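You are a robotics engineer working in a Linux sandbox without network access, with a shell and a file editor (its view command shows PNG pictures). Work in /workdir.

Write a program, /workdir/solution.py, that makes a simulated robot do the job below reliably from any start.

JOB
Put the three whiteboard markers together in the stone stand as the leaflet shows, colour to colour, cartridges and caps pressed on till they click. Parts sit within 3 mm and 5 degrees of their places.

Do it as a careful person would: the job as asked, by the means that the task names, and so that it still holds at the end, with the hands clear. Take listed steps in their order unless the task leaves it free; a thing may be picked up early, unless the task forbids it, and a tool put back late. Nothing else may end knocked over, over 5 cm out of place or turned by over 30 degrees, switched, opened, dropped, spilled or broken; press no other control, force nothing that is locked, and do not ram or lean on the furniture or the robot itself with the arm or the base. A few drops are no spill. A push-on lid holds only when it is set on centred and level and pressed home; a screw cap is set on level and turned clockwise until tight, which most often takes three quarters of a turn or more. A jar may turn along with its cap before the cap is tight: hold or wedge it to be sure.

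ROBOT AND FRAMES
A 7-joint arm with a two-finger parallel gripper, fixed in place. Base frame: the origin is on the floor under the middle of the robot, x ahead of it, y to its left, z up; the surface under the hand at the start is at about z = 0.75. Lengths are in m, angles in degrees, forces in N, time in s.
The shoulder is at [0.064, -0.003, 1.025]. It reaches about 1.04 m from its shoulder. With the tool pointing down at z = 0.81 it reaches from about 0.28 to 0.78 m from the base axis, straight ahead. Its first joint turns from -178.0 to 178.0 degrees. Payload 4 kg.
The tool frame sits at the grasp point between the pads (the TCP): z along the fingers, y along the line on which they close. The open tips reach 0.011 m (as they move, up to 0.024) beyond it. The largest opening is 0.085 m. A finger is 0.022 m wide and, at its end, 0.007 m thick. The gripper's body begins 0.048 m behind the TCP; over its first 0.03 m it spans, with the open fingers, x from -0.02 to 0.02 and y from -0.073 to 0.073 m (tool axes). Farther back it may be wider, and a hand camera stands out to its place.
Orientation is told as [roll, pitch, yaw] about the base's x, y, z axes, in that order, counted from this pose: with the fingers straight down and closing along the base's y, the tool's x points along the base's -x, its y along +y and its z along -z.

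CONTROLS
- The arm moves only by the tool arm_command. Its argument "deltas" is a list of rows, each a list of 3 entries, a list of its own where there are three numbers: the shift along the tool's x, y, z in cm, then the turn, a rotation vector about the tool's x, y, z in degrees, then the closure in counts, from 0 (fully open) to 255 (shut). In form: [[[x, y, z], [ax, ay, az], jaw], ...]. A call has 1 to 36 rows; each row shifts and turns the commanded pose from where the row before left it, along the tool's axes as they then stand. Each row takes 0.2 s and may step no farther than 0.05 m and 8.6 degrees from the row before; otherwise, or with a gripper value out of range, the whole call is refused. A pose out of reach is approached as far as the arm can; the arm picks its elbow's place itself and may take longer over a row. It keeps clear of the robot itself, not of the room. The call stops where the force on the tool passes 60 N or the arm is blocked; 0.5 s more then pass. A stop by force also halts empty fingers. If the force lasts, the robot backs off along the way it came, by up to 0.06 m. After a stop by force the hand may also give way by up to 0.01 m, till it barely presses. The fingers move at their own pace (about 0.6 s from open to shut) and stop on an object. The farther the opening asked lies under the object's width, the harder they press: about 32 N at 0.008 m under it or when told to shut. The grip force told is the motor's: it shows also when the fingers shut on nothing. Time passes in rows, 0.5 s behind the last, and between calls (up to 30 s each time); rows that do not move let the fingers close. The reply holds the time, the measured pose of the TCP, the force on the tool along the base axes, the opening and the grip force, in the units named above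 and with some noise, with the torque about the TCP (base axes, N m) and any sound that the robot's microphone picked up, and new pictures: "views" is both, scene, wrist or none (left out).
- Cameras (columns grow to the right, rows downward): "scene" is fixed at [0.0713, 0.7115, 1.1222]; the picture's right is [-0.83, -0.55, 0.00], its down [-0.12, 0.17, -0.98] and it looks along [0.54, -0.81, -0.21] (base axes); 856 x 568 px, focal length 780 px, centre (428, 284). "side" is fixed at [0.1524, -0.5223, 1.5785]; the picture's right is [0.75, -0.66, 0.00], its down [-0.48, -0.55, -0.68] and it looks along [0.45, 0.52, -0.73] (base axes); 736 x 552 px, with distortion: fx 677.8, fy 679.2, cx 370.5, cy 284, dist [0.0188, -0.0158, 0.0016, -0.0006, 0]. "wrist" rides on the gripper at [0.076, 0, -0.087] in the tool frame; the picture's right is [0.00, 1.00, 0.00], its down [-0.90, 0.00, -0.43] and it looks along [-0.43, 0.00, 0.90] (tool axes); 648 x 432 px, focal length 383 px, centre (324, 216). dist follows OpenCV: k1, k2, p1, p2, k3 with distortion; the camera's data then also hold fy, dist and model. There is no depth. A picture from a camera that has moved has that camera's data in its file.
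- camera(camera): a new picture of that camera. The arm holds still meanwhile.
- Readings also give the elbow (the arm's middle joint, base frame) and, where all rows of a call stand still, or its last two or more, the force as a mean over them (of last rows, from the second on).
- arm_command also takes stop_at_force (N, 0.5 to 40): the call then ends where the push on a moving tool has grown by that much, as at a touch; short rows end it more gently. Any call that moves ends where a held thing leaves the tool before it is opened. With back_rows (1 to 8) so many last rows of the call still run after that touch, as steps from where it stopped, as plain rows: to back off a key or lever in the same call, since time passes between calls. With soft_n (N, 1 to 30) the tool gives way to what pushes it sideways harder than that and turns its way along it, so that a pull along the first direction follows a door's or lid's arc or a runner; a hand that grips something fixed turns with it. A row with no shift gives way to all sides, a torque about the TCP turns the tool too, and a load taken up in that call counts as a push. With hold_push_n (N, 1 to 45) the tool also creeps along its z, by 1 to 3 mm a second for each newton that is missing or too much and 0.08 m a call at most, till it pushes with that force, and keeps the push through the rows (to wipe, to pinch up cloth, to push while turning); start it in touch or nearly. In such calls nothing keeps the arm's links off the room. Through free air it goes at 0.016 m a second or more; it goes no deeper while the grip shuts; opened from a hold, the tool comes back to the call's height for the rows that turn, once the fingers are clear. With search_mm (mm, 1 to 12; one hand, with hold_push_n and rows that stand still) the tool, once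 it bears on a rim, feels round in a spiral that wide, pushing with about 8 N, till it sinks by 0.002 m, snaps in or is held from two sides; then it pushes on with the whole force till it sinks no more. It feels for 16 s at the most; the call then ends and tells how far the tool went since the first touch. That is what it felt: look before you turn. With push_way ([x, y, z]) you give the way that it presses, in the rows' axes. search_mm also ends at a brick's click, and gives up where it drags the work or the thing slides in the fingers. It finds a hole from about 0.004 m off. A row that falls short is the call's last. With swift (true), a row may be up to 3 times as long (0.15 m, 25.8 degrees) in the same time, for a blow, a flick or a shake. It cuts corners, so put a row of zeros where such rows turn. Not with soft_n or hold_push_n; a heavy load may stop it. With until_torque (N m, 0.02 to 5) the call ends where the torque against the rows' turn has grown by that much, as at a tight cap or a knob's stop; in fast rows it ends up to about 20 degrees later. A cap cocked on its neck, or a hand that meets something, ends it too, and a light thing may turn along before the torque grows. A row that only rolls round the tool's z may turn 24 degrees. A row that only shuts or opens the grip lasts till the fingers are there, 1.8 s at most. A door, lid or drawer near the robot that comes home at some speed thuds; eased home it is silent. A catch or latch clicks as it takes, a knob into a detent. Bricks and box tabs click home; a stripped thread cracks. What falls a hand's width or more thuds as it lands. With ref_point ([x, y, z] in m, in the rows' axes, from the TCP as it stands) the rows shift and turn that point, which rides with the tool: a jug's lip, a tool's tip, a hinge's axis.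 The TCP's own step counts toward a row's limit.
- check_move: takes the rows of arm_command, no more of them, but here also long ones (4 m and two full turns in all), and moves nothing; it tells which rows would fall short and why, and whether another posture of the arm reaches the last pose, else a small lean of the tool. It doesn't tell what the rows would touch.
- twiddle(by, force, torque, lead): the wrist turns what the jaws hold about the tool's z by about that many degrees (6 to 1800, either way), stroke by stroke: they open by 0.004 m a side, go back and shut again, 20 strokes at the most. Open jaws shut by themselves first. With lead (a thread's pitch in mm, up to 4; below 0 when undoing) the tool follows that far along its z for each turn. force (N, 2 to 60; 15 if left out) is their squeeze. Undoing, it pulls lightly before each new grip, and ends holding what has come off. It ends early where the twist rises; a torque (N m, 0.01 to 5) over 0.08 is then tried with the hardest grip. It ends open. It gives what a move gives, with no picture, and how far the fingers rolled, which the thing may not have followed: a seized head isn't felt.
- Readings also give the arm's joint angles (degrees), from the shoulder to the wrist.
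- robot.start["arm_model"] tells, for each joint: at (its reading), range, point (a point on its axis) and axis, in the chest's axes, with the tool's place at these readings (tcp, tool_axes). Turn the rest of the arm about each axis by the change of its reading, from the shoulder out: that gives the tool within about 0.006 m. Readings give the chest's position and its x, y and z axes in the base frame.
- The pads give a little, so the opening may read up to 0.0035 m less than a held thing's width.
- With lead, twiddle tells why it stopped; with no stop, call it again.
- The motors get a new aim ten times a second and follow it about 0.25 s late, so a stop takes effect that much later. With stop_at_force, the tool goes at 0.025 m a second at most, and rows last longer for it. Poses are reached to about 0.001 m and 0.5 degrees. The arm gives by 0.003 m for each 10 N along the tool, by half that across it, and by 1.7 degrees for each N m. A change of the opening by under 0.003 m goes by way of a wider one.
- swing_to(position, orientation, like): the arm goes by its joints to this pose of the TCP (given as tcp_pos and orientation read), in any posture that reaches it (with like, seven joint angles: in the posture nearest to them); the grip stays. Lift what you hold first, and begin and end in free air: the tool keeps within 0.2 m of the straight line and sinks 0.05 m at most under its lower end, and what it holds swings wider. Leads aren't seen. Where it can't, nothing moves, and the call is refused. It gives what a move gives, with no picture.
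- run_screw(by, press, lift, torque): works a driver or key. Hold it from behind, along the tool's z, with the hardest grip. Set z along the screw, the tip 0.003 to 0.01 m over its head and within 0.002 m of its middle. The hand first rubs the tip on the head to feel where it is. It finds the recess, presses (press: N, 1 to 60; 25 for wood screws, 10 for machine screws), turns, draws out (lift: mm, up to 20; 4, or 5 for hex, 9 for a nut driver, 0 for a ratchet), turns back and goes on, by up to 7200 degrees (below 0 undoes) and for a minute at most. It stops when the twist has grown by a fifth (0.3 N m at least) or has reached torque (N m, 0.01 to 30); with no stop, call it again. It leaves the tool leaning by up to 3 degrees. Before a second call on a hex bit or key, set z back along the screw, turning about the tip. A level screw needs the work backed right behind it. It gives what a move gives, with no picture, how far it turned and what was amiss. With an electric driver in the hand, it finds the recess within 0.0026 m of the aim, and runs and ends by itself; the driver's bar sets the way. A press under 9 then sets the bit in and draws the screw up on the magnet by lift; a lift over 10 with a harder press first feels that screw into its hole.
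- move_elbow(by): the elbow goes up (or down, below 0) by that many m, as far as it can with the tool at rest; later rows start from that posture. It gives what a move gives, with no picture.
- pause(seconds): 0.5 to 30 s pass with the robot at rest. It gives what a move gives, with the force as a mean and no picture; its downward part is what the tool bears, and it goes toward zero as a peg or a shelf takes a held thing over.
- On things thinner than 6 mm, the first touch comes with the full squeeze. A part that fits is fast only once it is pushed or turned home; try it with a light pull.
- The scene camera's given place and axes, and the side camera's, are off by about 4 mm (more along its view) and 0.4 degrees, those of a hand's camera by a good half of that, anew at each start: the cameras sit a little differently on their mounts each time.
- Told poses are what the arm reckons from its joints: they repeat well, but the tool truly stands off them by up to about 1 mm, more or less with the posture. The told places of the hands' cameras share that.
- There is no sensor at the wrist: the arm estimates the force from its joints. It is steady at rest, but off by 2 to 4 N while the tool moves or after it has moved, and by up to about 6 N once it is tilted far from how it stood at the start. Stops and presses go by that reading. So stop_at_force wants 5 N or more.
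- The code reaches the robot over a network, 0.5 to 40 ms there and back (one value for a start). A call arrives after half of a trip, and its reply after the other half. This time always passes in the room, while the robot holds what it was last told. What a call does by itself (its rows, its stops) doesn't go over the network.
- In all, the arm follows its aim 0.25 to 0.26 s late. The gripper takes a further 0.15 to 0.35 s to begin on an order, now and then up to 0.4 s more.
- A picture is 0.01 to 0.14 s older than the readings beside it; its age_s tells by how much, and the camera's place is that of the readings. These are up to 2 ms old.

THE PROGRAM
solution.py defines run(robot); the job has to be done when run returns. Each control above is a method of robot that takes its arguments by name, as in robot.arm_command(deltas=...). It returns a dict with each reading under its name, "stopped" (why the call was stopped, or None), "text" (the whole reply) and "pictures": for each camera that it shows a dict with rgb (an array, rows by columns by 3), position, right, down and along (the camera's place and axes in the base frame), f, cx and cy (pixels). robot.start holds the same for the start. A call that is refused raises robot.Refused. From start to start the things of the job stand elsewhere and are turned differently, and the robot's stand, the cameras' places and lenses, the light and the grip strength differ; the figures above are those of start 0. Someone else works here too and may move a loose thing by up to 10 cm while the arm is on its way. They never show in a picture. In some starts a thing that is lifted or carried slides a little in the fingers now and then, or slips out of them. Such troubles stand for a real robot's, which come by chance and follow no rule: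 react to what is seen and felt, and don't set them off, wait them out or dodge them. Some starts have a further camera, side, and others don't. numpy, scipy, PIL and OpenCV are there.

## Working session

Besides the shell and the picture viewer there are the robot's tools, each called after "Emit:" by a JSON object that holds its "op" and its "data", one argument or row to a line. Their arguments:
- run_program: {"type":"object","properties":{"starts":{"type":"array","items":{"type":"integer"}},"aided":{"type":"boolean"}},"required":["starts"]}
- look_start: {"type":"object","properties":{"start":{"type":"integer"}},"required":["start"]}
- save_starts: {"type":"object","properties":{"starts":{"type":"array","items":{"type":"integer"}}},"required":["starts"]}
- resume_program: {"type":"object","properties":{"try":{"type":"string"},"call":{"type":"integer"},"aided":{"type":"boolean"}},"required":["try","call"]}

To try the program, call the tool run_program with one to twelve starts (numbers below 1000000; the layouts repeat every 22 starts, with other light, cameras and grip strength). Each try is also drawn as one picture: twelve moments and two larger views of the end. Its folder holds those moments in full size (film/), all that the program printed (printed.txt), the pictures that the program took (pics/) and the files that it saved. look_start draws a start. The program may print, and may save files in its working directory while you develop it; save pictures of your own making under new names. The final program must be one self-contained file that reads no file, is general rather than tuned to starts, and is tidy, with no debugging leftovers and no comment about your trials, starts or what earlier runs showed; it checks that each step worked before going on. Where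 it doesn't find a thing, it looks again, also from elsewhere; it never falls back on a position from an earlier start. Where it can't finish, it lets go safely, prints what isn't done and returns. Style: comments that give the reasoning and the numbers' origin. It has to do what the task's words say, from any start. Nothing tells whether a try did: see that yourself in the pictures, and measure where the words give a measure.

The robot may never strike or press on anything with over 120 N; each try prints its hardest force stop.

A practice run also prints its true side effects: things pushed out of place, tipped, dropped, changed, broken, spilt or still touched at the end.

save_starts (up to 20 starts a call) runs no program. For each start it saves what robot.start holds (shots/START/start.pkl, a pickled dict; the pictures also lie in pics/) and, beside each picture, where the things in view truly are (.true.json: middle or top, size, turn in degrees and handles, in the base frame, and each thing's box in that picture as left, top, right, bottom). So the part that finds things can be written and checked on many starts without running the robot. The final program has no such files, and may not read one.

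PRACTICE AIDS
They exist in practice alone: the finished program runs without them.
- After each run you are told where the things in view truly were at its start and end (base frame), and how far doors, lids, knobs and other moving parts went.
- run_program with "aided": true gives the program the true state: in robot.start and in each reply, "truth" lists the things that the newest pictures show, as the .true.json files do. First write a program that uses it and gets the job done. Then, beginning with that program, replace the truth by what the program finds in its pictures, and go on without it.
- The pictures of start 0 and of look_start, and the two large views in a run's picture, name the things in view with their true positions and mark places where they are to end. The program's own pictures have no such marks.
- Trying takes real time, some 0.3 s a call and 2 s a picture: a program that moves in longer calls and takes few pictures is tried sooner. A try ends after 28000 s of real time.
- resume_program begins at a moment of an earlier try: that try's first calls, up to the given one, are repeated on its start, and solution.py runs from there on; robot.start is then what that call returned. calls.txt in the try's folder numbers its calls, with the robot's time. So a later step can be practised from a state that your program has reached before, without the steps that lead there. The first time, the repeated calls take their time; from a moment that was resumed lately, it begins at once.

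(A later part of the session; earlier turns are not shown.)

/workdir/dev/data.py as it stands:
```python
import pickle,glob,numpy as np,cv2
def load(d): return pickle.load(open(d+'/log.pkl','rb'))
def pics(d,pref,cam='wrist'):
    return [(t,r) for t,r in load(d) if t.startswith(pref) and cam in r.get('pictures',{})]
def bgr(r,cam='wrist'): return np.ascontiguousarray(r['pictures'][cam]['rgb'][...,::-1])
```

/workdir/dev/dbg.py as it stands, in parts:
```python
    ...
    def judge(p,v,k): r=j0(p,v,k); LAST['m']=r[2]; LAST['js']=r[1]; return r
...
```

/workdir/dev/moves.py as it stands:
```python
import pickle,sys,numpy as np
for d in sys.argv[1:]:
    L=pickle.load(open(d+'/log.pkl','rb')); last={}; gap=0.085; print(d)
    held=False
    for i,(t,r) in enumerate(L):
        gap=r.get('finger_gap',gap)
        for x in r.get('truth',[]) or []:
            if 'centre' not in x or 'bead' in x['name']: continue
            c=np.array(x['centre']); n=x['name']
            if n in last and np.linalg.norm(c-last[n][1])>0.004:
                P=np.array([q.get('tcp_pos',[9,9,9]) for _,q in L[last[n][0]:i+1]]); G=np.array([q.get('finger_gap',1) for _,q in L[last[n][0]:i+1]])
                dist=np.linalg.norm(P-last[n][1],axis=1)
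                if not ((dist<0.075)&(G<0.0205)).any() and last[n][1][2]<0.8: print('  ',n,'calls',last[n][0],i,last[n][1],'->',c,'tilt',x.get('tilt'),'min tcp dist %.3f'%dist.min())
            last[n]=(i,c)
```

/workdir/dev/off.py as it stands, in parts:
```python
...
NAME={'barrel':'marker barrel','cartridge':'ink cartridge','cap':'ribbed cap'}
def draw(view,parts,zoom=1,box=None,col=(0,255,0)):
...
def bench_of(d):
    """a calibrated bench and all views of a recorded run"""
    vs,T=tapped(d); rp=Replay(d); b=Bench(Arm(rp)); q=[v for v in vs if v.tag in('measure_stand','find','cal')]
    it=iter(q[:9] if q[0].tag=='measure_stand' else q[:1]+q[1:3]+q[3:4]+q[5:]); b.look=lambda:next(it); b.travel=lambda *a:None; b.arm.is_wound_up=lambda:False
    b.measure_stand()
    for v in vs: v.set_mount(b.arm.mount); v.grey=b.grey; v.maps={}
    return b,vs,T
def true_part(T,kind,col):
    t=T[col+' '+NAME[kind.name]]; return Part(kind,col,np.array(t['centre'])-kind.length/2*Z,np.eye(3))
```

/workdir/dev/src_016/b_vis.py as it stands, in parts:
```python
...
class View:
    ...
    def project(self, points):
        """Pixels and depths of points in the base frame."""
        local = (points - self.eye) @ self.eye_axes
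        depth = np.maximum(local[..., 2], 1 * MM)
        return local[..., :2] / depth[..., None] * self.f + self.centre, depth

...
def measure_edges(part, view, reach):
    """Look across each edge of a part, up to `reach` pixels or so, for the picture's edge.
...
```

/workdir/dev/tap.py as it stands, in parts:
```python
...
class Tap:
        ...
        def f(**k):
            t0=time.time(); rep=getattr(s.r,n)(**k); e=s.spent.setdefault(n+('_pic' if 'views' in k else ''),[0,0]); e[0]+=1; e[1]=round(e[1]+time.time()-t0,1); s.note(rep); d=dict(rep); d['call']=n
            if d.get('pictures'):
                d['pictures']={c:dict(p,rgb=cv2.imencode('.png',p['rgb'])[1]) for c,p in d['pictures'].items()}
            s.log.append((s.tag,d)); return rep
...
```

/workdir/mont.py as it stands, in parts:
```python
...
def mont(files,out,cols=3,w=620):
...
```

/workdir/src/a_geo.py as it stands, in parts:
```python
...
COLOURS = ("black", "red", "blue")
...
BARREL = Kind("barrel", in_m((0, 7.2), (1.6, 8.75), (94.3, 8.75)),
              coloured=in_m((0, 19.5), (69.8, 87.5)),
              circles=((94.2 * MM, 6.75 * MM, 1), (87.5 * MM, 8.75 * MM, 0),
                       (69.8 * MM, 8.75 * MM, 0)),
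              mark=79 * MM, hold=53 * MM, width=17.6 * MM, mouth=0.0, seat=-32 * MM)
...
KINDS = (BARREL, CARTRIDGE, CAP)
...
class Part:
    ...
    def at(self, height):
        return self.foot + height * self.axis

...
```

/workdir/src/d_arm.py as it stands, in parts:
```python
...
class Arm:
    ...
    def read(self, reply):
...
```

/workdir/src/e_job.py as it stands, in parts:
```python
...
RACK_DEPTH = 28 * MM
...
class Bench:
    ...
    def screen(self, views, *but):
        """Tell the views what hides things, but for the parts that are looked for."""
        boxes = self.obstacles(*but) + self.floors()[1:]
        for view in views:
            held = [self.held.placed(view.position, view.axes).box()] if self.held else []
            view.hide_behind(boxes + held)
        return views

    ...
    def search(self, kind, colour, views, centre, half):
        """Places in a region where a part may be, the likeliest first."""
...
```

```bash
cd /workdir; python3 dev/moves.py runs/019_start* | cut -c1-200; cat dev/t13.py; python3 - <<'E'
import pickle,numpy as np
L=pickle.load(open('runs/019_start222/log.pkl','rb'))
for i in range(288,326):
    t,r=L[i]
    x=[x for x in r.get('truth',[]) or [] if x['name']=='red ribbed cap']
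    print(i,t,r.get('call'),np.round(r.get('tcp_pos',0),3),r.get('finger_gap'),x and (x[0]['centre'],x[0]['yaw']))
E
```

```text
runs/019_start221
   empty gel pen calls 245 246 [ 0.934 -0.389  0.755] -> [ 0.932 -0.409  0.755] tilt 89 min tcp dist 0.374
   empty gel pen calls 246 246 [ 0.932 -0.409  0.755] -> [ 0.934 -0.389  0.755] tilt 89 min tcp dist 0.391
   empty gel pen calls 246 247 [ 0.934 -0.389  0.755] -> [ 0.932 -0.409  0.755] tilt 89 min tcp dist 0.394
   empty gel pen calls 247 247 [ 0.932 -0.409  0.755] -> [ 0.934 -0.389  0.755] tilt 89 min tcp dist 0.391
   empty gel pen calls 247 248 [ 0.934 -0.389  0.755] -> [ 0.932 -0.409  0.755] tilt 89 min tcp dist 0.394
   empty gel pen calls 248 248 [ 0.932 -0.409  0.755] -> [ 0.934 -0.389  0.755] tilt 89 min tcp dist 14.886
   empty gel pen calls 249 249 [ 0.934 -0.389  0.755] -> [ 0.932 -0.409  0.755] tilt 89 min tcp dist 0.266
   empty gel pen calls 249 250 [ 0.932 -0.409  0.755] -> [ 0.934 -0.389  0.755] tilt 89 min tcp dist 0.270
   empty gel pen calls 250 250 [ 0.934 -0.389  0.755] -> [ 0.932 -0.409  0.755] tilt 89 min tcp dist 0.266
   empty gel pen calls 250 251 [ 0.932 -0.409  0.755] -> [ 0.934 -0.389  0.755] tilt 89 min tcp dist 0.270
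   empty gel pen calls 251 251 [ 0.934 -0.389  0.755] -> [ 0.932 -0.409  0.755] tilt 89 min tcp dist 0.266
   empty gel pen calls 251 252 [ 0.932 -0.409  0.755] -> [ 0.934 -0.389  0.755] tilt 89 min tcp dist 0.261
   empty gel pen calls 252 252 [ 0.934 -0.389  0.755] -> [ 0.932 -0.409  0.755] tilt 89 min tcp dist 0.256
   empty gel pen calls 252 253 [ 0.932 -0.409  0.755] -> [ 0.934 -0.389  0.755] tilt 89 min tcp dist 0.261
   empty gel pen calls 253 253 [ 0.934 -0.389  0.755] -> [ 0.932 -0.409  0.755] tilt 89 min tcp dist 0.257
   empty gel pen calls 253 254 [ 0.932 -0.409  0.755] -> [ 0.934 -0.389  0.755] tilt 89 min tcp dist 0.261
   empty gel pen calls 254 254 [ 0.934 -0.389  0.755] -> [ 0.932 -0.409  0.755] tilt 89 min tcp dist 0.258
   empty gel pen calls 254 255 [ 0.932 -0.409  0.755] -> [ 0.934 -0.389  0.755] tilt 89 min tcp dist 0.262
   empty gel pen calls 255 255 [ 0.934 -0.389  0.755] -> [ 0.932 -0.409  0.755] tilt 89 min tcp dist 0.257
   empty gel pen calls 255 256 [ 0.932 -0.409  0.755] -> [ 0.934 -0.389  0.755] tilt 89 min tcp dist 0.262
   empty gel pen calls 256 256 [ 0.934 -0.389  0.755] -> [ 0.932 -0.409  0.755] tilt 89 min tcp dist 0.257
   empty gel pen calls 256 257 [ 0.932 -0.409  0.755] -> [ 0.934 -0.389  0.755] tilt 89 min tcp dist 0.262
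   empty gel pen calls 257 257 [ 0.934 -0.389  0.755] -> [ 0.932 -0.409  0.755] tilt 89 min tcp dist 0.267
   empty gel pen calls 257 258 [ 0.932 -0.409  0.755] -> [ 0.934 -0.389  0.755] tilt 89 min tcp dist 0.272
   empty gel pen calls 258 258 [ 0.934 -0.389  0.755] -> [ 0.932 -0.409  0.755] tilt 89 min tcp dist 14.873
   empty gel pen calls 258 279 [ 0.932 -0.409  0.755] -> [ 0.934 -0.389  0.755] tilt 89 min tcp dist 0.352
runs/019_start222
   red ribbed cap calls 296 297 [0.579 0.024 0.759] -> [0.534 0.09  0.759] tilt 91 min tcp dist 0.042
   red ribbed cap calls 297 298 [0.534 0.09  0.759] -> [0.518 0.103 0.759] tilt 91 min tcp dist 0.086
   red ribbed cap calls 341 342 [0.518 0.103 0.799] -> [ 5.55e-01 -1.00e-03  1.08e+00] tilt 53 min tcp dist 0.320
runs/019_start223
   black ribbed cap calls 255 256 [ 0.514 -0.363  0.799] -> [0.611 0.068 0.937] tilt 53 min tcp dist 0.468
   round eraser calls 283 283 [1.092 0.073 0.784] -> [1.102 0.06  0.765] tilt 10 min tcp dist 0.369
   round eraser calls 283 284 [1.102 0.06  0.765] -> [1.092 0.073 0.784] tilt 28 min tcp dist 0.379
   round eraser calls 284 284 [1.092 0.073 0.784] -> [1.102 0.06  0.765] tilt 10 min tcp dist 0.369
   round eraser calls 284 285 [1.102 0.06  0.765] -> [1.092 0.073 0.784] tilt 28 min tcp dist 0.379
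   round eraser calls 285 285 [1.092 0.073 0.784] -> [1.102 0.06  0.765] tilt 10 min tcp dist 0.370
   round eraser calls 285 286 [1.102 0.06  0.765] -> [1.092 0.073 0.784] tilt 28 min tcp dist 0.375
   round eraser calls 286 286 [1.092 0.073 0.784] -> [1.102 0.06  0.765] tilt 10 min tcp dist 0.367
   round eraser calls 286 287 [1.102 0.06  0.765] -> [1.092 0.073 0.784] tilt 28 min tcp dist 0.375
   round eraser calls 287 287 [1.092 0.073 0.784] -> [1.102 0.06  0.765] tilt 10 min tcp dist 0.367
   round eraser calls 287 288 [1.102 0.06  0.765] -> [1.092 0.073 0.784] tilt 28 min tcp dist 0.374
   round eraser calls 288 288 [1.092 0.073 0.784] -> [1.102 0.06  0.765] tilt 10 min tcp dist 0.366
   round eraser calls 288 289 [1.102 0.06  0.765] -> [1.092 0.073 0.784] tilt 28 min tcp dist 0.374
   round eraser calls 289 289 [1.092 0.073 0.784] -> [1.102 0.06  0.765] tilt 10 min tcp dist 0.367
   round eraser calls 289 290 [1.102 0.06  0.765] -> [1.092 0.073 0.784] tilt 28 min tcp dist 0.375
   round eraser calls 290 290 [1.092 0.073 0.784] -> [1.102 0.06  0.765] tilt 10 min tcp dist 0.367
   round eraser calls 290 291 [1.102 0.06  0.765] -> [1.092 0.073 0.784] tilt 28 min tcp dist 0.375
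   round eraser calls 291 291 [1.092 0.073 0.784] -> [1.102 0.06  0.765] tilt 10 min tcp dist 0.370
   round eraser calls 291 292 [1.102 0.06  0.765] -> [1.092 0.073 0.784] tilt 28 min tcp dist 0.380
   round eraser calls 292 292 [1.092 0.073 0.784] -> [1.102 0.06  0.765] tilt 10 min tcp dist 14.482
runs/019_start225
runs/019_start227
   empty gel pen calls 254 254 [ 0.932 -0.359  0.755] -> [ 0.934 -0.339  0.755] tilt 89 min tcp dist 0.370
   empty gel pen calls 254 255 [ 0.934 -0.339  0.755] -> [ 0.932 -0.359  0.755] tilt 89 min tcp dist 0.376
   empty gel pen calls 255 255 [ 0.932 -0.359  0.755] -> [ 0.934 -0.339  0.755] tilt 89 min tcp dist 0.370
   empty gel pen calls 255 256 [ 0.934 -0.339  0.755] -> [ 0.932 -0.359  0.755] tilt 89 min tcp dist 0.377
   empty gel pen calls 256 256 [ 0.932 -0.359  0.755] -> [ 0.934 -0.339  0.755] tilt 89 min tcp dist 14.855
   empty gel pen calls 256 257 [ 0.934 -0.339  0.755] -> [ 0.932 -0.359  0.755] tilt 89 min tcp dist 0.219
   empty gel pen calls 257 257 [ 0.932 -0.359  0.755] -> [ 0.934 -0.339  0.755] tilt 89 min tcp dist 0.219
   empty gel pen calls 257 258 [ 0.934 -0.339  0.755] -> [ 0.932 -0.359  0.755] tilt 89 min tcp dist 0.219
   empty gel pen calls 258 258 [ 0.932 -0.359  0.755] -> [ 0.934 -0.339  0.755] tilt 89 min tcp dist 0.219
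   empty gel pen calls 258 259 [ 0.934 -0.339  0.755] -> [ 0.932 -0.359  0.755] tilt 89 min tcp dist 0.219
   empty gel pen calls 259 259 [ 0.932 -0.359  0.755] -> [ 0.934 -0.339  0.755] tilt 89 min tcp dist 0.220
   empty gel pen calls 259 260 [ 0.934 -0.339  0.755] -> [ 0.932 -0.359  0.755] tilt 89 min tcp dist 0.210
   empty gel pen calls 260 260 [ 0.932 -0.359  0.755] -> [ 0.934 -0.339  0.755] tilt 89 min tcp dist 0.210
   empty gel pen calls 260 261 [ 0.934 -0.339  0.755] -> [ 0.932 -0.359  0.755] tilt 89 min tcp dist 0.210
   empty gel pen calls 261 261 [ 0.932 -0.359  0.755] -> [ 0.934 -0.339  0.755] tilt 89 min tcp dist 0.210
   empty gel pen calls 261 262 [ 0.934 -0.339  0.755] -> [ 0.932 -0.359  0.755] tilt 89 min tcp dist 0.210
   empty gel pen calls 262 262 [ 0.932 -0.359  0.755] -> [ 0.934 -0.339  0.755] tilt 89 min tcp dist 0.210
   empty gel pen calls 262 263 [ 0.934 -0.339  0.755] -> [ 0.932 -0.359  0.755] tilt 89 min tcp dist 0.210
   empty gel pen calls 263 263 [ 0.932 -0.359  0.755] -> [ 0.934 -0.339  0.755] tilt 89 min tcp dist 0.210
   empty gel pen calls 263 264 [ 0.934 -0.339  0.755] -> [ 0.932 -0.359  0.755] tilt 89 min tcp dist 0.210
   empty gel pen calls 264 264 [ 0.932 -0.359  0.755] -> [ 0.934 -0.339  0.755] tilt 89 min tcp dist 0.210
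   empty gel pen calls 264 265 [ 0.934 -0.339  0.755] -> [ 0.932 -0.359  0.755] tilt 89 min tcp dist 0.210
   empty gel pen calls 265 265 [ 0.932 -0.359  0.755] -> [ 0.934 -0.339  0.755] tilt 89 min tcp dist 0.221
   empty gel pen calls 265 266 [ 0.934 -0.339  0.755] -> [ 0.932 -0.359  0.755] tilt 89 min tcp dist 0.222
   empty gel pen calls 266 266 [ 0.932 -0.359  0.755] -> [ 0.934 -0.339  0.755] tilt 89 min tcp dist 14.855
runs/019_start228
runs/019_start229
runs/019_start230
   empty gel pen calls 302 302 [ 0.984 -0.389  0.755] -> [ 0.982 -0.409  0.755] tilt 89 min tcp dist 0.356
   empty gel pen calls 302 303 [ 0.982 -0.409  0.755] -> [ 0.984 -0.389  0.755] tilt 89 min tcp dist 0.358
   empty gel pen calls 303 303 [ 0.984 -0.389  0.755] -> [ 0.982 -0.409  0.755] tilt 89 min tcp dist 0.356
   empty gel pen calls 303 306 [ 0.982 -0.409  0.755] -> [ 0.984 -0.389  0.755] tilt 89 min tcp dist 0.357
   empty gel pen calls 306 306 [ 0.984 -0.389  0.755] -> [ 0.982 -0.409  0.755] tilt 89 min tcp dist 0.356
   empty gel pen calls 306 307 [ 0.982 -0.409  0.755] -> [ 0.984 -0.389  0.755] tilt 89 min tcp dist 0.357
   empty gel pen calls 307 307 [ 0.984 -0.389  0.755] -> [ 0.982 -0.409  0.755] tilt 89 min tcp dist 0.356
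   empty gel pen calls 307 308 [ 0.982 -0.409  0.755] -> [ 0.984 -0.389  0.755] tilt 89 min tcp dist 0.357
   empty gel pen calls 308 308 [ 0.984 -0.389  0.755] -> [ 0.982 -0.409  0.755] tilt 89 min tcp dist 14.846
   empty gel pen calls 308 309 [ 0.982 -0.409  0.755] -> [ 0.984 -0.389  0.755] tilt 89 min tcp dist 0.262
   empty gel pen calls 309 309 [ 0.984 -0.389  0.755] -> [ 0.982 -0.409  0.755] tilt 89 min tcp dist 0.260
   empty gel pen calls 309 310 [ 0.982 -0.409  0.755] -> [ 0.984 -0.389  0.755] tilt 89 min tcp dist 0.262
   empty gel pen calls 310 310 [ 0.984 -0.389  0.755] -> [ 0.982 -0.409  0.755] tilt 89 min tcp dist 0.261
   empty gel pen calls 310 311 [ 0.982 -0.409  0.755] -> [ 0.984 -0.389  0.755] tilt 89 min tcp dist 0.262
   empty gel pen calls 311 311 [ 0.984 -0.389  0.755] -> [ 0.982 -0.409  0.755] tilt 89 min tcp dist 0.261
   empty gel pen calls 311 312 [ 0.982 -0.409  0.755] -> [ 0.984 -0.389  0.755] tilt 89 min tcp dist 0.258
   empty gel pen calls 312 312 [ 0.984 -0.389  0.755] -> [ 0.982 -0.409  0.755] tilt 89 min tcp dist 0.257
   empty gel pen calls 312 313 [ 0.982 -0.409  0.755] -> [ 0.984 -0.389  0.755] tilt 89 min tcp dist 0.258
   empty gel pen calls 313 313 [ 0.984 -0.389  0.755] -> [ 0.982 -0.409  0.755] tilt 89 min tcp dist 0.257
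   empty gel pen calls 313 314 [ 0.982 -0.409  0.755] -> [ 0.984 -0.389  0.755] tilt 89 min tcp dist 0.257
   empty gel pen calls 314 314 [ 0.984 -0.389  0.755] -> [ 0.982 -0.409  0.755] tilt 89 min tcp dist 0.255
   empty gel pen calls 314 315 [ 0.982 -0.409  0.755] -> [ 0.984 -0.389  0.755] tilt 89 min tcp dist 0.257
   empty gel pen calls 315 315 [ 0.984 -0.389  0.755] -> [ 0.982 -0.409  0.755] tilt 89 min tcp dist 0.255
   empty gel pen calls 315 316 [ 0.982 -0.409  0.755] -> [ 0.984 -0.389  0.755] tilt 89 min tcp dist 0.257
   empty gel pen calls 316 316 [ 0.984 -0.389  0.755] -> [ 0.982 -0.409  0.755] tilt 89 min tcp dist 0.257
   empty gel pen calls 316 317 [ 0.982 -0.409  0.755] -> [ 0.984 -0.389  0.755] tilt 89 min tcp dist 0.257
   empty gel pen calls 317 317 [ 0.984 -0.389  0.755] -> [ 0.982 -0.409  0.755] tilt 89 min tcp dist 0.255
   empty gel pen calls 317 318 [ 0.982 -0.409  0.755] -> [ 0.984 -0.389  0.755] tilt 89 min tcp dist 0.257
   empty gel pen calls 318 318 [ 0.984 -0.389  0.755] -> [ 0.982 -0.409  0.755] tilt 89 min tcp dist 0.256
   empty gel pen calls 318 319 [ 0.982 -0.409  0.755] -> [ 0.984 -0.389  0.755] tilt 89 min tcp dist 0.257
   empty gel pen calls 319 319 [ 0.984 -0.389  0.755] -> [ 0.982 -0.409  0.755] tilt 89 min tcp dist 0.256
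   empty gel pen calls 319 320 [ 0.982 -0.409  0.755] -> [ 0.984 -0.389  0.755] tilt 89 min tcp dist 0.257
   empty gel pen calls 320 320 [ 0.984 -0.389  0.755] -> [ 0.982 -0.409  0.755] tilt 89 min tcp dist 0.263
   empty gel pen calls 320 321 [ 0.982 -0.409  0.755] -> [ 0.984 -0.389  0.755] tilt 89 min tcp dist 0.265
   empty gel pen calls 321 321 [ 0.984 -0.389  0.755] -> [ 0.982 -0.409  0.755] tilt 89 min tcp dist 14.846
   red ribbed cap calls 321 322 [ 0.737 -0.362  0.799] -> [0.55  0.099 0.808] tilt 85 min tcp dist 0.508
   marker cap calls 379 379 [0.881 0.377 0.795] -> [0.829 0.401 0.767] tilt 88 min tcp dist 0.321
   marker cap calls 379 380 [0.829 0.401 0.767] -> [0.881 0.377 0.795] tilt 83 min tcp dist 0.327
   marker cap calls 380 380 [0.881 0.377 0.795] -> [0.829 0.401 0.767] tilt 88 min tcp dist 0.321
   marker cap calls 380 381 [0.829 0.401 0.767] -> [0.881 0.377 0.795] tilt 83 min tcp dist 0.327
   marker cap calls 381 381 [0.881 0.377 0.795] -> [0.829 0.401 0.767] tilt 88 min tcp dist 0.321
   marker cap calls 381 382 [0.829 0.401 0.767] -> [0.881 0.377 0.795] tilt 83 min tcp dist 0.327
   marker cap calls 382 382 [0.881 0.377 0.795] -> [0.829 0.401 0.767] tilt 88 min tcp dist 0.322
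   marker cap calls 382 383 [0.829 0.401 0.767] -> [0.881 0.377 0.795] tilt 83 min tcp dist 0.328
   marker cap calls 383 383 [0.881 0.377 0.795] -> [0.829 0.401 0.767] tilt 88 min tcp dist 0.321
   marker cap calls 383 384 [0.829 0.401 0.767] -> [0.881 0.377 0.795] tilt 83 min tcp dist 0.327
   marker cap calls 384 384 [0.881 0.377 0.795] -> [0.829 0.401 0.767] tilt 88 min tcp dist 0.321
   marker cap calls 384 385 [0.829 0.401 0.767] -> [0.881 0.377 0.795] tilt 83 min tcp dist 0.327
   marker cap calls 385 385 [0.881 0.377 0.795] -> [0.829 0.401 0.767] tilt 88 min tcp dist 0.321
   marker cap calls 385 386 [0.829 0.401 0.767] -> [0.881 0.377 0.795] tilt 83 min tcp dist 0.327
runs/019_start232
   empty gel pen calls 317 317 [ 1.032 -0.359  0.755] -> [ 1.034 -0.339  0.755] tilt 89 min tcp dist 0.399
   empty gel pen calls 317 318 [ 1.034 -0.339  0.755] -> [ 1.032 -0.359  0.755] tilt 89 min tcp dist 0.400
   empty gel pen calls 318 318 [ 1.032 -0.359  0.755] -> [ 1.034 -0.339  0.755] tilt 89 min tcp dist 0.399
   empty gel pen calls 318 319 [ 1.034 -0.339  0.755] -> [ 1.032 -0.359  0.755] tilt 89 min tcp dist 0.400
   empty gel pen calls 319 319 [ 1.032 -0.359  0.755] -> [ 1.034 -0.339  0.755] tilt 89 min tcp dist 14.801
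runs/019_start233
runs/019_start236
   empty gel pen calls 187 187 [ 0.932 -0.159  0.755] -> [ 0.934 -0.139  0.755] tilt 89 min tcp dist 0.388
   empty gel pen calls 187 188 [ 0.934 -0.139  0.755] -> [ 0.932 -0.159  0.755] tilt 89 min tcp dist 0.390
   empty gel pen calls 188 188 [ 0.932 -0.159  0.755] -> [ 0.934 -0.139  0.755] tilt 89 min tcp dist 0.389
   empty gel pen calls 188 189 [ 0.934 -0.139  0.755] -> [ 0.932 -0.159  0.755] tilt 89 min tcp dist 0.390
   empty gel pen calls 189 189 [ 0.932 -0.159  0.755] -> [ 0.934 -0.139  0.755] tilt 89 min tcp dist 14.730
   empty gel pen calls 197 281 [ 0.934 -0.139  0.755] -> [ 0.932 -0.159  0.755] tilt 89 min tcp dist 0.334
   empty gel pen calls 281 281 [ 0.932 -0.159  0.755] -> [ 0.934 -0.139  0.755] tilt 89 min tcp dist 0.333
   empty gel pen calls 281 281 [ 0.934 -0.139  0.755] -> [ 0.962 -0.179  0.755] tilt 89 min tcp dist 0.334
   empty gel pen calls 281 282 [ 0.962 -0.179  0.755] -> [ 0.932 -0.159  0.755] tilt 89 min tcp dist 0.360
   empty gel pen calls 282 282 [ 0.932 -0.159  0.755] -> [ 0.934 -0.139  0.755] tilt 89 min tcp dist 0.333
   empty gel pen calls 282 282 [ 0.934 -0.139  0.755] -> [ 0.962 -0.179  0.755] tilt 89 min tcp dist 0.334
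   empty gel pen calls 282 283 [ 0.962 -0.179  0.755] -> [ 0.932 -0.159  0.755] tilt 89 min tcp dist 0.360
   empty gel pen calls 283 283 [ 0.932 -0.159  0.755] -> [ 0.934 -0.139  0.755] tilt 89 min tcp dist 14.730
   empty gel pen calls 283 283 [ 0.934 -0.139  0.755] -> [ 0.962 -0.179  0.755] tilt 89 min tcp dist 14.716
   empty gel pen calls 283 284 [ 0.962 -0.179  0.755] -> [ 0.934 -0.139  0.755] tilt 89 min tcp dist 0.315
   empty gel pen calls 291 321 [ 0.934 -0.139  0.755] -> [ 0.932 -0.159  0.755] tilt 89 min tcp dist 0.263
   empty gel pen calls 321 321 [ 0.932 -0.159  0.755] -> [ 0.934 -0.139  0.755] tilt 89 min tcp dist 0.423
   empty gel pen calls 321 322 [ 0.934 -0.139  0.755] -> [ 0.932 -0.159  0.755] tilt 89 min tcp dist 0.425
   empty gel pen calls 322 322 [ 0.932 -0.159  0.755] -> [ 0.934 -0.139  0.755] tilt 89 min tcp dist 0.423
   empty gel pen calls 322 323 [ 0.934 -0.139  0.755] -> [ 0.932 -0.159  0.755] tilt 89 min tcp dist 0.426
   empty gel pen calls 323 323 [ 0.932 -0.159  0.755] -> [ 0.934 -0.139  0.755] tilt 89 min tcp dist 14.730
   brass thumb nut calls 334 365 [0.335 0.03  0.379] -> [0.335 0.09  0.379] tilt 0 min tcp dist 0.442
runs/019_start238
exec(open('dev/off.py').read())
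d=sys.argv[1]; ids=[int(a) for a in sys.argv[2:]]
vs,T=tapped(d)
ims=[]
for v in vs:
    if v.i in ids:
        im=draw(v,[]); cv2.putText(im,str(v.i),(4,14),0,0.5,(0,255,255),1); ims.append(im)
print([v.i for v in vs if min(ids)-6<v.i<max(ids)+3 and v.tag=='take_aim'])
mont(ims,'pics/t.png',3,600)
288 near_views arm_command [ 0.657 -0.001  0.984] 0.0304 ([0.579, 0.024, 0.759], -109.0)
289 near_views arm_command [ 0.657 -0.001  0.984] 0.0304 ([0.579, 0.024, 0.759], -109.0)
290 near_views arm_command [0.535 0.201 0.993] 0.0304 ([0.579, 0.024, 0.759], -109.0)
291 near_views arm_command [0.536 0.201 0.994] 0.0304 ([0.579, 0.024, 0.759], -109.0)
292 near_views arm_command [0.353 0.056 0.95 ] 0.0304 ([0.579, 0.024, 0.759], -109.0)
293 near_views arm_command [0.353 0.056 0.95 ] 0.0304 ([0.579, 0.024, 0.759], -109.0)
294 near_views arm_command [ 0.547 -0.203  0.95 ] 0.0304 ([0.579, 0.024, 0.759], -109.0)
295 near_views arm_command [ 0.546 -0.203  0.95 ] 0.0304 ([0.579, 0.024, 0.759], -109.0)
296 plan check_move 0 None ([0.579, 0.024, 0.759], -109.0)
297 grip arm_command [0.572 0.025 0.8  ] 0.0304 ([0.534, 0.09, 0.759], 21.0)
298 grip arm_command [0.572 0.025 0.801] 0.0304 ([0.518, 0.103, 0.759], 14.0)
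299 near_views arm_command [0.374 0.055 0.957] 0.0304 ([0.518, 0.103, 0.759], 14.0)
300 near_views arm_command [0.354 0.057 0.95 ] 0.0304 ([0.518, 0.103, 0.759], 14.0)
301 near_views arm_command [0.354 0.058 0.95 ] 0.0304 ([0.518, 0.103, 0.759], 14.0)
302 near_views arm_command [ 0.546 -0.202  0.95 ] 0.0304 ([0.518, 0.103, 0.759], 14.0)
303 near_views arm_command [ 0.546 -0.202  0.95 ] 0.0304 ([0.518, 0.103, 0.759], 14.0)
304 near_views arm_command [ 0.657 -0.002  0.986] 0.0304 ([0.518, 0.103, 0.759], 14.0)
305 near_views arm_command [ 0.657 -0.002  0.985] 0.0304 ([0.518, 0.103, 0.759], 14.0)
306 near_views arm_command [0.538 0.2   0.995] 0.0304 ([0.518, 0.103, 0.759], 14.0)
307 near_views arm_command [0.538 0.2   0.995] 0.0304 ([0.518, 0.103, 0.759], 14.0)
308 near_views arm_command [0.458 0.121 0.951] 0.0847 ([0.518, 0.103, 0.759], 14.0)
309 near_views arm_command [0.459 0.121 0.951] 0.0847 ([0.518, 0.103, 0.759], 14.0)
310 go_home arm_command [5.5e-01 1.0e-03 1.1e+00] 0.0847 ([0.518, 0.103, 0.759], 14.0)
311 unwind swing_to [5.5e-01 1.0e-03 1.1e+00] 0.0847 ([0.518, 0.103, 0.759], 14.0)
312 near_views arm_command [ 0.467 -0.084  0.95 ] 0.0847 ([0.518, 0.103, 0.759], 14.0)
313 near_views arm_command [ 0.468 -0.084  0.951] 0.0847 ([0.518, 0.103, 0.759], 14.0)
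314 near_views arm_command [ 0.606 -0.077  0.985] 0.0847 ([0.518, 0.103, 0.759], 14.0)
315 near_views arm_command [ 0.606 -0.077  0.985] 0.0847 ([0.518, 0.103, 0.759], 14.0)
316 near_views arm_command [0.597 0.127 0.984] 0.0847 ([0.518, 0.103, 0.759], 14.0)
317 near_views arm_command [0.597 0.127 0.985] 0.0847 ([0.518, 0.103, 0.759], 14.0)
318 near_views arm_command [ 0.518 -0.079  0.994] 0.0847 ([0.518, 0.103, 0.759], 14.0)
319 near_views arm_command [ 0.518 -0.079  0.994] 0.0847 ([0.518, 0.103, 0.759], 14.0)
320 near_views arm_command [0.577 0.144 0.997] 0.0847 ([0.518, 0.103, 0.759], 14.0)
321 near_views arm_command [0.576 0.144 0.997] 0.0847 ([0.518, 0.103, 0.759], 14.0)
322 near_views arm_command [0.431 0.312 0.95 ] 0.0847 ([0.518, 0.103, 0.759], 14.0)
323 near_views arm_command [0.431 0.312 0.95 ] 0.0847 ([0.518, 0.103, 0.759], 14.0)
324 near_views arm_command [0.308 0.016 0.95 ] 0.0847 ([0.518, 0.103, 0.759], 14.0)
325 near_views arm_command [0.308 0.017 0.95 ] 0.0847 ([0.518, 0.103, 0.759], 14.0)
```

```bash
cd /workdir; sed -i "s/or 'bead' in x\['name'\]/or x['name'].split()[0] not in ('black','red','blue','stone')/" dev/moves.py; cat > dev/stats.py <<'E'
import sys,re,collections,numpy as np
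S=collections.defaultdict(list)
for d in sys.argv[1:]:
    n=d.split('start')[-1]
    for l in open(d+'/out.txt'):
        m=re.search(r'confirm (\w+) (\w+) share ([\d.]+) like ([-\d.]+) (.*)',l)
        if m:
            k='%s %s %s'%('black' if m[1]=='black' else 'col',m[2],'NONE' if 'None None' in m[5] else 'free' if 'False' in m[5] else 'seat')
            S[k+' share'].append((float(m[3]),n))
            if 'free' in k: S[k+' like'].append((float(m[4]),n))
            if 'seat' in k:
                z=re.findall(r'\[([^\]]*)\]',m[5])[-1].split(); S['seat z '+m[2]].append((float(z[2]),n)); S['seat xy'].append((float(np.hypot(float(z[0]),float(z[1]))),n))
            e=re.search(r'err\[([^\]]*)\]',m[5])
            if e and 'free' in k: e=np.array(e[1].split(),float); S['free err xy'].append((np.hypot(*e[:2]),n)); S['free err z'].append((e[2],n))
        for k,p in (('held',r'held share ([\d.]+)'),('gripped',r'gripped share ([\d.]+)'),('mouth',r'heading \S+ share ([\d.]+)'),('room',r'room ([\d.]+)'),('cpu',r'cpu ([\d.]+)'),('MB',r'MB (\d+)')):
            m=re.search(p,l)
            if m: S[k].append((float(m[1]),n))
        m=re.search(r'mouth: share ([\d.]+)/([\d.]+) hollow ([-\d.]+)/([-\d.]+)',l)
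        if m: S['vote'].append(((float(m[1])-float(m[2]))/0.07+float(m[3])-float(m[4]),n))
        if re.search('FOLLOW|search|direct 0|Trouble|While',l): print(n,l.strip()[:170])
    t=open(d+'/out.txt').read(); S['aims'].append((t.count('mouth heading'),n)); S['clicks'].append((t.count('click True'),n))
for k in sorted(S):
    v=sorted(S[k]); print('%-26s n%3d'%(k,len(v)),' '.join('%.2f(%s)'%x for x in v[:2]),'med %.2f'%v[len(v)//2][0],' '.join('%.2f(%s)'%x for x in v[-1:]))
E
python3 dev/stats.py runs/019_start*
```

```text
222 Trouble: the red cap is not where it was a moment ago.
222 [317] search red cap (0.13, 0.13) ['err[ 0.4 -0.4  0.4] tilt91.1/91', 'err[-6.1 12.2  8.7] tilt1.5/91', 'err[  3.3 -10.6  11.3] tilt5.0/91']
227 [296]  plan slant 1 roll -4 lean -90 open 30 room 60.1 direct 0
229 Trouble: the blue cartridge slipped out of the fingers.
229 [265] search blue cartridge (0.13, 0.13) ['err[ 0.3  0.7 -0.3] tilt0.5/0']
230 [308]  plan slant 17 roll -68 lean 105 open 30 room 10.0 direct 0
MB                         n 12 403.00(238) 406.00(228) med 407.00 409.00(232)
aims                       n 12 9.00(221) 9.00(222) med 9.00 10.00(238)
black barrel free like     n 12 0.71(229) 0.71(230) med 0.83 0.87(227)
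black barrel free share    n 12 0.54(230) 0.57(229) med 0.75 0.78(228)
black barrel seat share    n 12 0.56(230) 0.62(222) med 0.70 0.75(236)
black cap NONE share       n  1 0.78(238) med 0.78 0.78(238)
black cap free like        n 12 0.75(223) 0.84(225) med 0.87 0.90(238)
black cap free share       n 12 0.60(230) 0.65(229) med 0.81 0.90(238)
black cap seat share       n 25 0.53(232) 0.58(233) med 0.70 0.79(236)
black cartridge free like  n 12 0.58(222) 0.59(229) med 0.65 0.69(238)
black cartridge free share n 12 0.50(230) 0.53(229) med 0.70 0.81(222)
black cartridge seat share n 12 0.51(230) 0.61(229) med 0.74 0.74(238)
clicks                     n 12 6.00(221) 6.00(222) med 6.00 6.00(238)
col barrel free like       n 24 0.73(230) 0.76(230) med 0.86 0.91(232)
col barrel free share      n 24 0.44(230) 0.50(230) med 0.75 0.80(227)
col barrel seat share      n 24 0.50(230) 0.53(230) med 0.73 0.77(227)
col cap NONE share         n  1 0.07(222) med 0.07 0.07(222)
col cap free like          n 27 0.77(232) 0.78(222) med 0.86 0.95(230)
col cap free share         n 27 0.55(230) 0.59(229) med 0.83 0.89(223)
col cap seat share         n 51 0.57(229) 0.60(229) med 0.73 0.84(236)
col cartridge NONE share   n  1 0.03(229) med 0.03 0.03(229)
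col cartridge free like    n 25 0.62(229) 0.68(238) med 0.77 0.85(223)
col cartridge free share   n 25 0.48(230) 0.50(232) med 0.70 0.82(222)
col cartridge seat share   n 24 0.52(230) 0.53(229) med 0.74 0.84(222)
cpu                        n 12 42.49(221) 42.71(232) med 47.48 56.16(229)
free err xy                n112 0.00(221) 0.10(221) med 0.67 2.12(233)
free err z                 n112 -2.10(225) -2.00(225) med 0.00 1.10(233)
gripped                    n111 0.64(221) 0.68(230) med 0.79 0.93(222)
held                       n224 0.67(225) 0.67(229) med 0.83 0.92(233)
mouth                      n112 0.60(229) 0.60(229) med 0.81 0.95(236)
room                       n112 3.30(232) 5.30(238) med 17.00 116.60(222)
seat xy                    n148 0.10(223) 0.10(225) med 0.72 3.61(230)
seat z barrel              n 36 -1.30(238) -1.00(238) med -0.30 0.40(232)
seat z cap                 n 76 -3.10(233) -2.80(222) med -0.30 7.80(232)
seat z cartridge           n 36 -1.80(229) -1.50(238) med -0.40 0.30(233)
vote                       n  9 0.77(228) 1.01(227) med 1.65 2.49(222)
```

```bash
cd /workdir; grep -n -B22 -A6 "None None" runs/019_start238/out.txt | cut -c1-170; echo; grep -n "confirm.*cap" runs/019_start232/out.txt | cut -c1-170; tail -12 runs/019_start232/out.txt | cut -c1-150
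```

```text
95-[319]    move True short [ 0.5 -0.4  0.3] F [0.  0.2 1.2]  
96-[320]    move False short [ 1.5 -0.6  7.7] F [ 0.3 -0.5  2.7]  
97-[321]    move True short [-0.5  0.2  3.6] F [ 0.  -0.4  6.5]  
98-[322]    move True short [0.  0.4 6.6] F [-0.1  0.1  9.4]  
99-[323]    move True short [-0.1  0.   8.6] F [-1.   0.8 11.7] snap 
100-[324]    move True short [-1.1  0.2 -0.6] F [ 1.3 -0.7  1.5]  
101-[325]  pressed, click True
102-[329] t1063 confirm red cap share 0.78 like 0.54 err[ 1.  -0.8  0.6] tilt0.7/0 [ 0.1 -1.1 -0.8]
103-[333] t1070 confirm blue cap share 0.88 like 0.83 err[ 0.9 -1.1 -0.6] tilt0.2/0 False
104-[334]  plan slant 10 roll -24 lean 10 open 30 room 11.2 direct 1
105-[342]  gripped share 0.84 gap 18.2
106-[348]  held share 0.87 dfoot [-0.2 -0.2  0.3] dtilt [0.2 0.3] err[-0.3 -1.3 -0.3] tilt0.5/0
107-[348]  held share 0.87 dfoot [-0.2 -0.2  0.3] dtilt [0.2 0.3] 
108-[348]  mouth heading -0 share 0.64 [ 0.  -0.5 97.6]
109-[356]    move True short [ 0.8 -0.3  0.2] F [0.7 0.3 0.4]  
110-[357]    move False short [ 0.5 -0.2  8.1] F [ 0.7 -0.7  1.7]  
111-[358]    move True short [ 1.  -0.3  3.7] F [-0.7 -1.2  5.7]  
112-[359]    move True short [ 0.8 -0.2  6.4] F [-0.2 -0.8  8.8]  
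113-[360]    move True short [0.9 0.1 8.2] F [-0.4 -0.4 11.2] snap 
114-[361]    move True short [ 0.1 -0.3 -0.4] F [ 1.2 -0.6  1.8]  
115-[362]  pressed, click True
116-[366] t1136 confirm blue cap share 0.79 like 0.52 err[ 0.3 -0.8  0.6] tilt0.3/0 [-0.6 -0.9 -0.8]
117:[370] t1143 confirm black cap share 0.78 like 0.00 None None
118-[370] t1143 confirm red cap share 0.78 like 0.37 err[ 1.3 -0.7  0.5] tilt0.8/0 [ 0.4 -1.  -0.9]
119-[370] t1143 confirm blue cap share 0.63 like 0.14 err[ 0.5 -1.8  1.7] tilt2.1/0 [-0.5 -2.7  0.3]
120-[374] t1150 confirm black cap share 0.70 like 0.26 err[ 0.4 -0.8  0.7] tilt0.3/0 [-0.7  0.1 -0.7]
121-All three markers are together.
122-real 1152.7415006160736 cpu 43.26643506 calls {'arm_command': [267, 789.1], 'arm_command_pic': [89, 218.8], 'check_move': [19, 10.8]} MB 403

73:[242] t793 confirm black cap share 0.83 like 0.87 err[-0.5 -0.6  0.2] tilt0.3/0 False
86:[272] t924 confirm black cap share 0.76 like 0.35 err[-0.4  0.5  0.1] tilt0.7/0 [ 0.3  1.3 -0.1]
87:[276] t931 confirm red cap share 0.85 like 0.85 err[-0.8 -0.7  0. ] tilt0.3/0 False
100:[314] t1004 confirm red cap share 0.74 like 0.54 err[-0.5 -0.9  0.5] tilt0.4/0 [ 0.3 -0.5  0.2]
101:[318] t1013 confirm blue cap share 0.82 like 0.77 err[-0.9 -0.5  0.4] tilt0.8/0 False
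113:[357] t1095 confirm blue cap share 0.74 like 0.51 err[-0.7 -0.2  0.4] tilt0.5/0 [-0.   0.2  0.2]
114:[361] t1102 confirm black cap share 0.53 like -0.00 err[-0.6  2.2  8.1] tilt0.3/0 [0.2 2.8 7.8]
115:[361] t1102 confirm red cap share 0.76 like 0.54 err[-0.5 -0.   0.7] tilt0.7/0 [ 0.3 -0.6  0.4]
116:[361] t1102 confirm blue cap share 0.69 like 0.00 err[-0.2  0.1 -1.6] tilt1.3/0 [ 0.8  0.4 -1.8]
117:[365] t1111 confirm black cap share 0.65 like 0.31 err[-0.3  0.4  0.6] tilt0.6/0 [0.4 1.3 0.3]
[349]    move False short [-0.7  0.1  8.4] F [-0.4 -1.5  2.1]  
[350]    move True short [0.2 0.2 3.7] F [-0.6 -2.3  6.3]  
[351]    move True short [0.9 0.5 5.7] F [-1.3 -2.5  9.9] snap 
[352]    move True short [-0.3  0.2 -0.7] F [ 0.6 -1.7  2.2]  
[353]  pressed, click True
[357] t1095 confirm blue cap share 0.74 like 0.51 err[-0.7 -0.2  0.4] tilt0.5/0 [-0.   0.2  0.2]
[361] t1102 confirm black cap share 0.53 like -0.00 err[-0.6  2.2  8.1] tilt0.3/0 [0.2 2.8 7.8]
[361] t1102 confirm red cap share 0.76 like 0.54 err[-0.5 -0.   0.7] tilt0.7/0 [ 0.3 -0.6  0.4]
[361] t1102 confirm blue cap share 0.69 like 0.00 err[-0.2  0.1 -1.6] tilt1.3/0 [ 0.8  0.4 -1.8]
[365] t1111 confirm black cap share 0.65 like 0.31 err[-0.3  0.4  0.6] tilt0.6/0 [0.4 1.3 0.3]
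All three markers are together.
real 1113.6373658180237 cpu 42.709909173 calls {'arm_command': [260, 764.4], 'swing_to': [1, 5.4], 'arm_command_pic': [87, 216.0], 'check_move': [18, 
```

```bash
cd /workdir; grep -E "confirm|mount" runs/019_start230/out.txt | cut -c1-150
```

```text
[17] mount [ 78.1  -0.8 -91.5] {'black': [651.1, 39.2, 801.0], 'red': [650.7, -20.8, 801.0], 'blue': [650.3, -80.8, 801.0]}
[45] t233 confirm black barrel share 0.54 like 0.71 err[ 0.5 -1.1 -0.9] tilt0.5/0 False
[71] t284 confirm black barrel share 0.56 like 0.85 err[ 0.2 -0.5 -0.8] tilt0.1/0 [-1.   0.3 -0.9]
[75] t292 confirm red barrel share 0.50 like 0.76 err[ 0.5 -1.7 -0.3] tilt1.2/0 False
[106] t372 confirm red barrel share 0.53 like 0.87 err[ 0.5 -1.4 -0.8] tilt0.1/0 [-0.3 -0.7 -0.9]
[110] t384 confirm blue barrel share 0.44 like 0.73 err[ 0.4 -1.2 -0.8] tilt0.6/0 False
[160] t538 confirm blue barrel share 0.50 like 0.90 err[ 0.7 -1.1 -0.8] tilt0.3/0 [-0.8 -0.2 -0.9]
[164] t552 confirm black cartridge share 0.50 like 0.65 err[-0.  -1.5 -0.4] tilt0.2/0 False
[188] t648 confirm black cartridge share 0.51 like 0.49 err[ 1.7  0.3 -1.6] tilt2.4/0 [ 2.5  2.6 -1.1]
[192] t659 confirm red cartridge share 0.48 like 0.79 err[-0.1 -1.7 -0.8] tilt0.0/0 False
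[221] t756 confirm red cartridge share 0.52 like 0.90 err[ 0.9 -0.8 -1.8] tilt1.3/0 [ 2.3  0.8 -1.3]
[225] t768 confirm blue cartridge share 0.59 like 0.75 err[ 0.  -1.2 -0.6] tilt0.3/0 False
[256] t847 confirm blue cartridge share 0.56 like 0.90 err[ 0.3 -0.6 -1.8] tilt0.7/0 [ 0.5  0.7 -1.4]
[260] t855 confirm black cap share 0.60 like 0.87 err[ 0.4 -1.2 -1.1] tilt0.5/0 False
[297] t975 confirm black cap share 0.65 like 0.19 err[ 0.6 -0.9 -0.9] tilt0.2/0 [-0.6 -0.1 -0.6]
[307] t1007 confirm red cap share 0.71 like 0.95 err[-0.4 -0.3  0.7] tilt95.9/91 False
[332] t1084 confirm red cap share 0.71 like 0.94 err[ 0.7 -0.4  0.2] tilt90.6/91 False
[365] t1156 confirm red cap share 0.62 like 0.54 err[ 0.5 -1.  -0.4] tilt0.8/0 [-0.  -1.4 -0.2]
[369] t1164 confirm blue cap share 0.55 like 0.85 err[ 1.2 -1.4 -1.2] tilt0.6/0 False
[408] t1228 confirm blue cap share 0.69 like 0.72 err[ 0.6 -1.6 -0.9] tilt1.0/0 [-0.6 -1.2 -0.6]
[412] t1234 confirm black cap share 0.65 like 0.40 err[ 0.8 -1.5 -2.4] tilt1.1/0 [-0.  -0.9 -2.1]
[412] t1235 confirm red cap share 0.66 like 0.53 err[ 0.6 -1.  -0.7] tilt1.2/0 [ 0.1 -1.6 -0.5]
[412] t1235 confirm blue cap share 0.66 like 0.24 err[ 1.  -3.1  5.3] tilt2.4/0 [-0.4 -3.2  5.6]
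[416] t1240 confirm blue cap share 0.66 like 0.65 err[ 0.7 -1.5 -0.5] tilt0.9/0 [-0.5 -1.  -0.3]
```

```bash
cd /workdir; cat > dev/t21.py <<'E'
exec(open('dev/off.py').read())
ims=[]
for d,ids in (('230',(108,110)),('227',None)):
    b,vs,T=bench_of('runs/019_start'+d)
    if ids is None: 
        l=[x for x in open('runs/019_start227/out.txt') if 'confirm blue barrel' in x][0]; n=int(l[1:l.index(']')]); ids=(n-2,n)
    V=[v for v in vs if v.i in ids]; T=V[-1].truth
    b.parts={(k,cc):true_part(T,k,cc) for k in KINDS for cc in COLOURS if T.get(cc+' '+NAME[k.name],{}).get('tilt',9)<5}
    p=b.parts[BARREL,'blue']; b.screen(V,p.key); p,s,l=judge(p,V,RACK_DEPTH); print(s,l)
    for v in V:
        c=v.project(p.at(0.06))[0]; ims+=[draw(v,[],4,(c,150,110)),]
        P,A_,f,w=measure_edges(p,v,1.0); print(len(f),np.percentile(w,(10,25,50,75)),np.percentile(abs(f),(25,50,75,90)),(w==0).mean())
    del vs
mont(ims,'pics/t.png',2,600)
E
python3 dev/t21.py
```

```text
0.5234986411205382 0.70717537738352
121 [0.   0.15 1.   1.  ] [0.55 1.28 2.17 2.6 ] 0.15702479338842976
121 [1. 1. 1. 1.] [0.18 0.36 0.63 1.21] 0.024793388429752067
0.7966352874329922 0.8954761543081649
121 [0.54 1.   1.   1.  ] [0.12 0.33 0.77 1.17] 0.01652892561983471
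121 [1. 1. 1. 1.] [0.11 0.33 0.6  0.99] 0.008264462809917356
```

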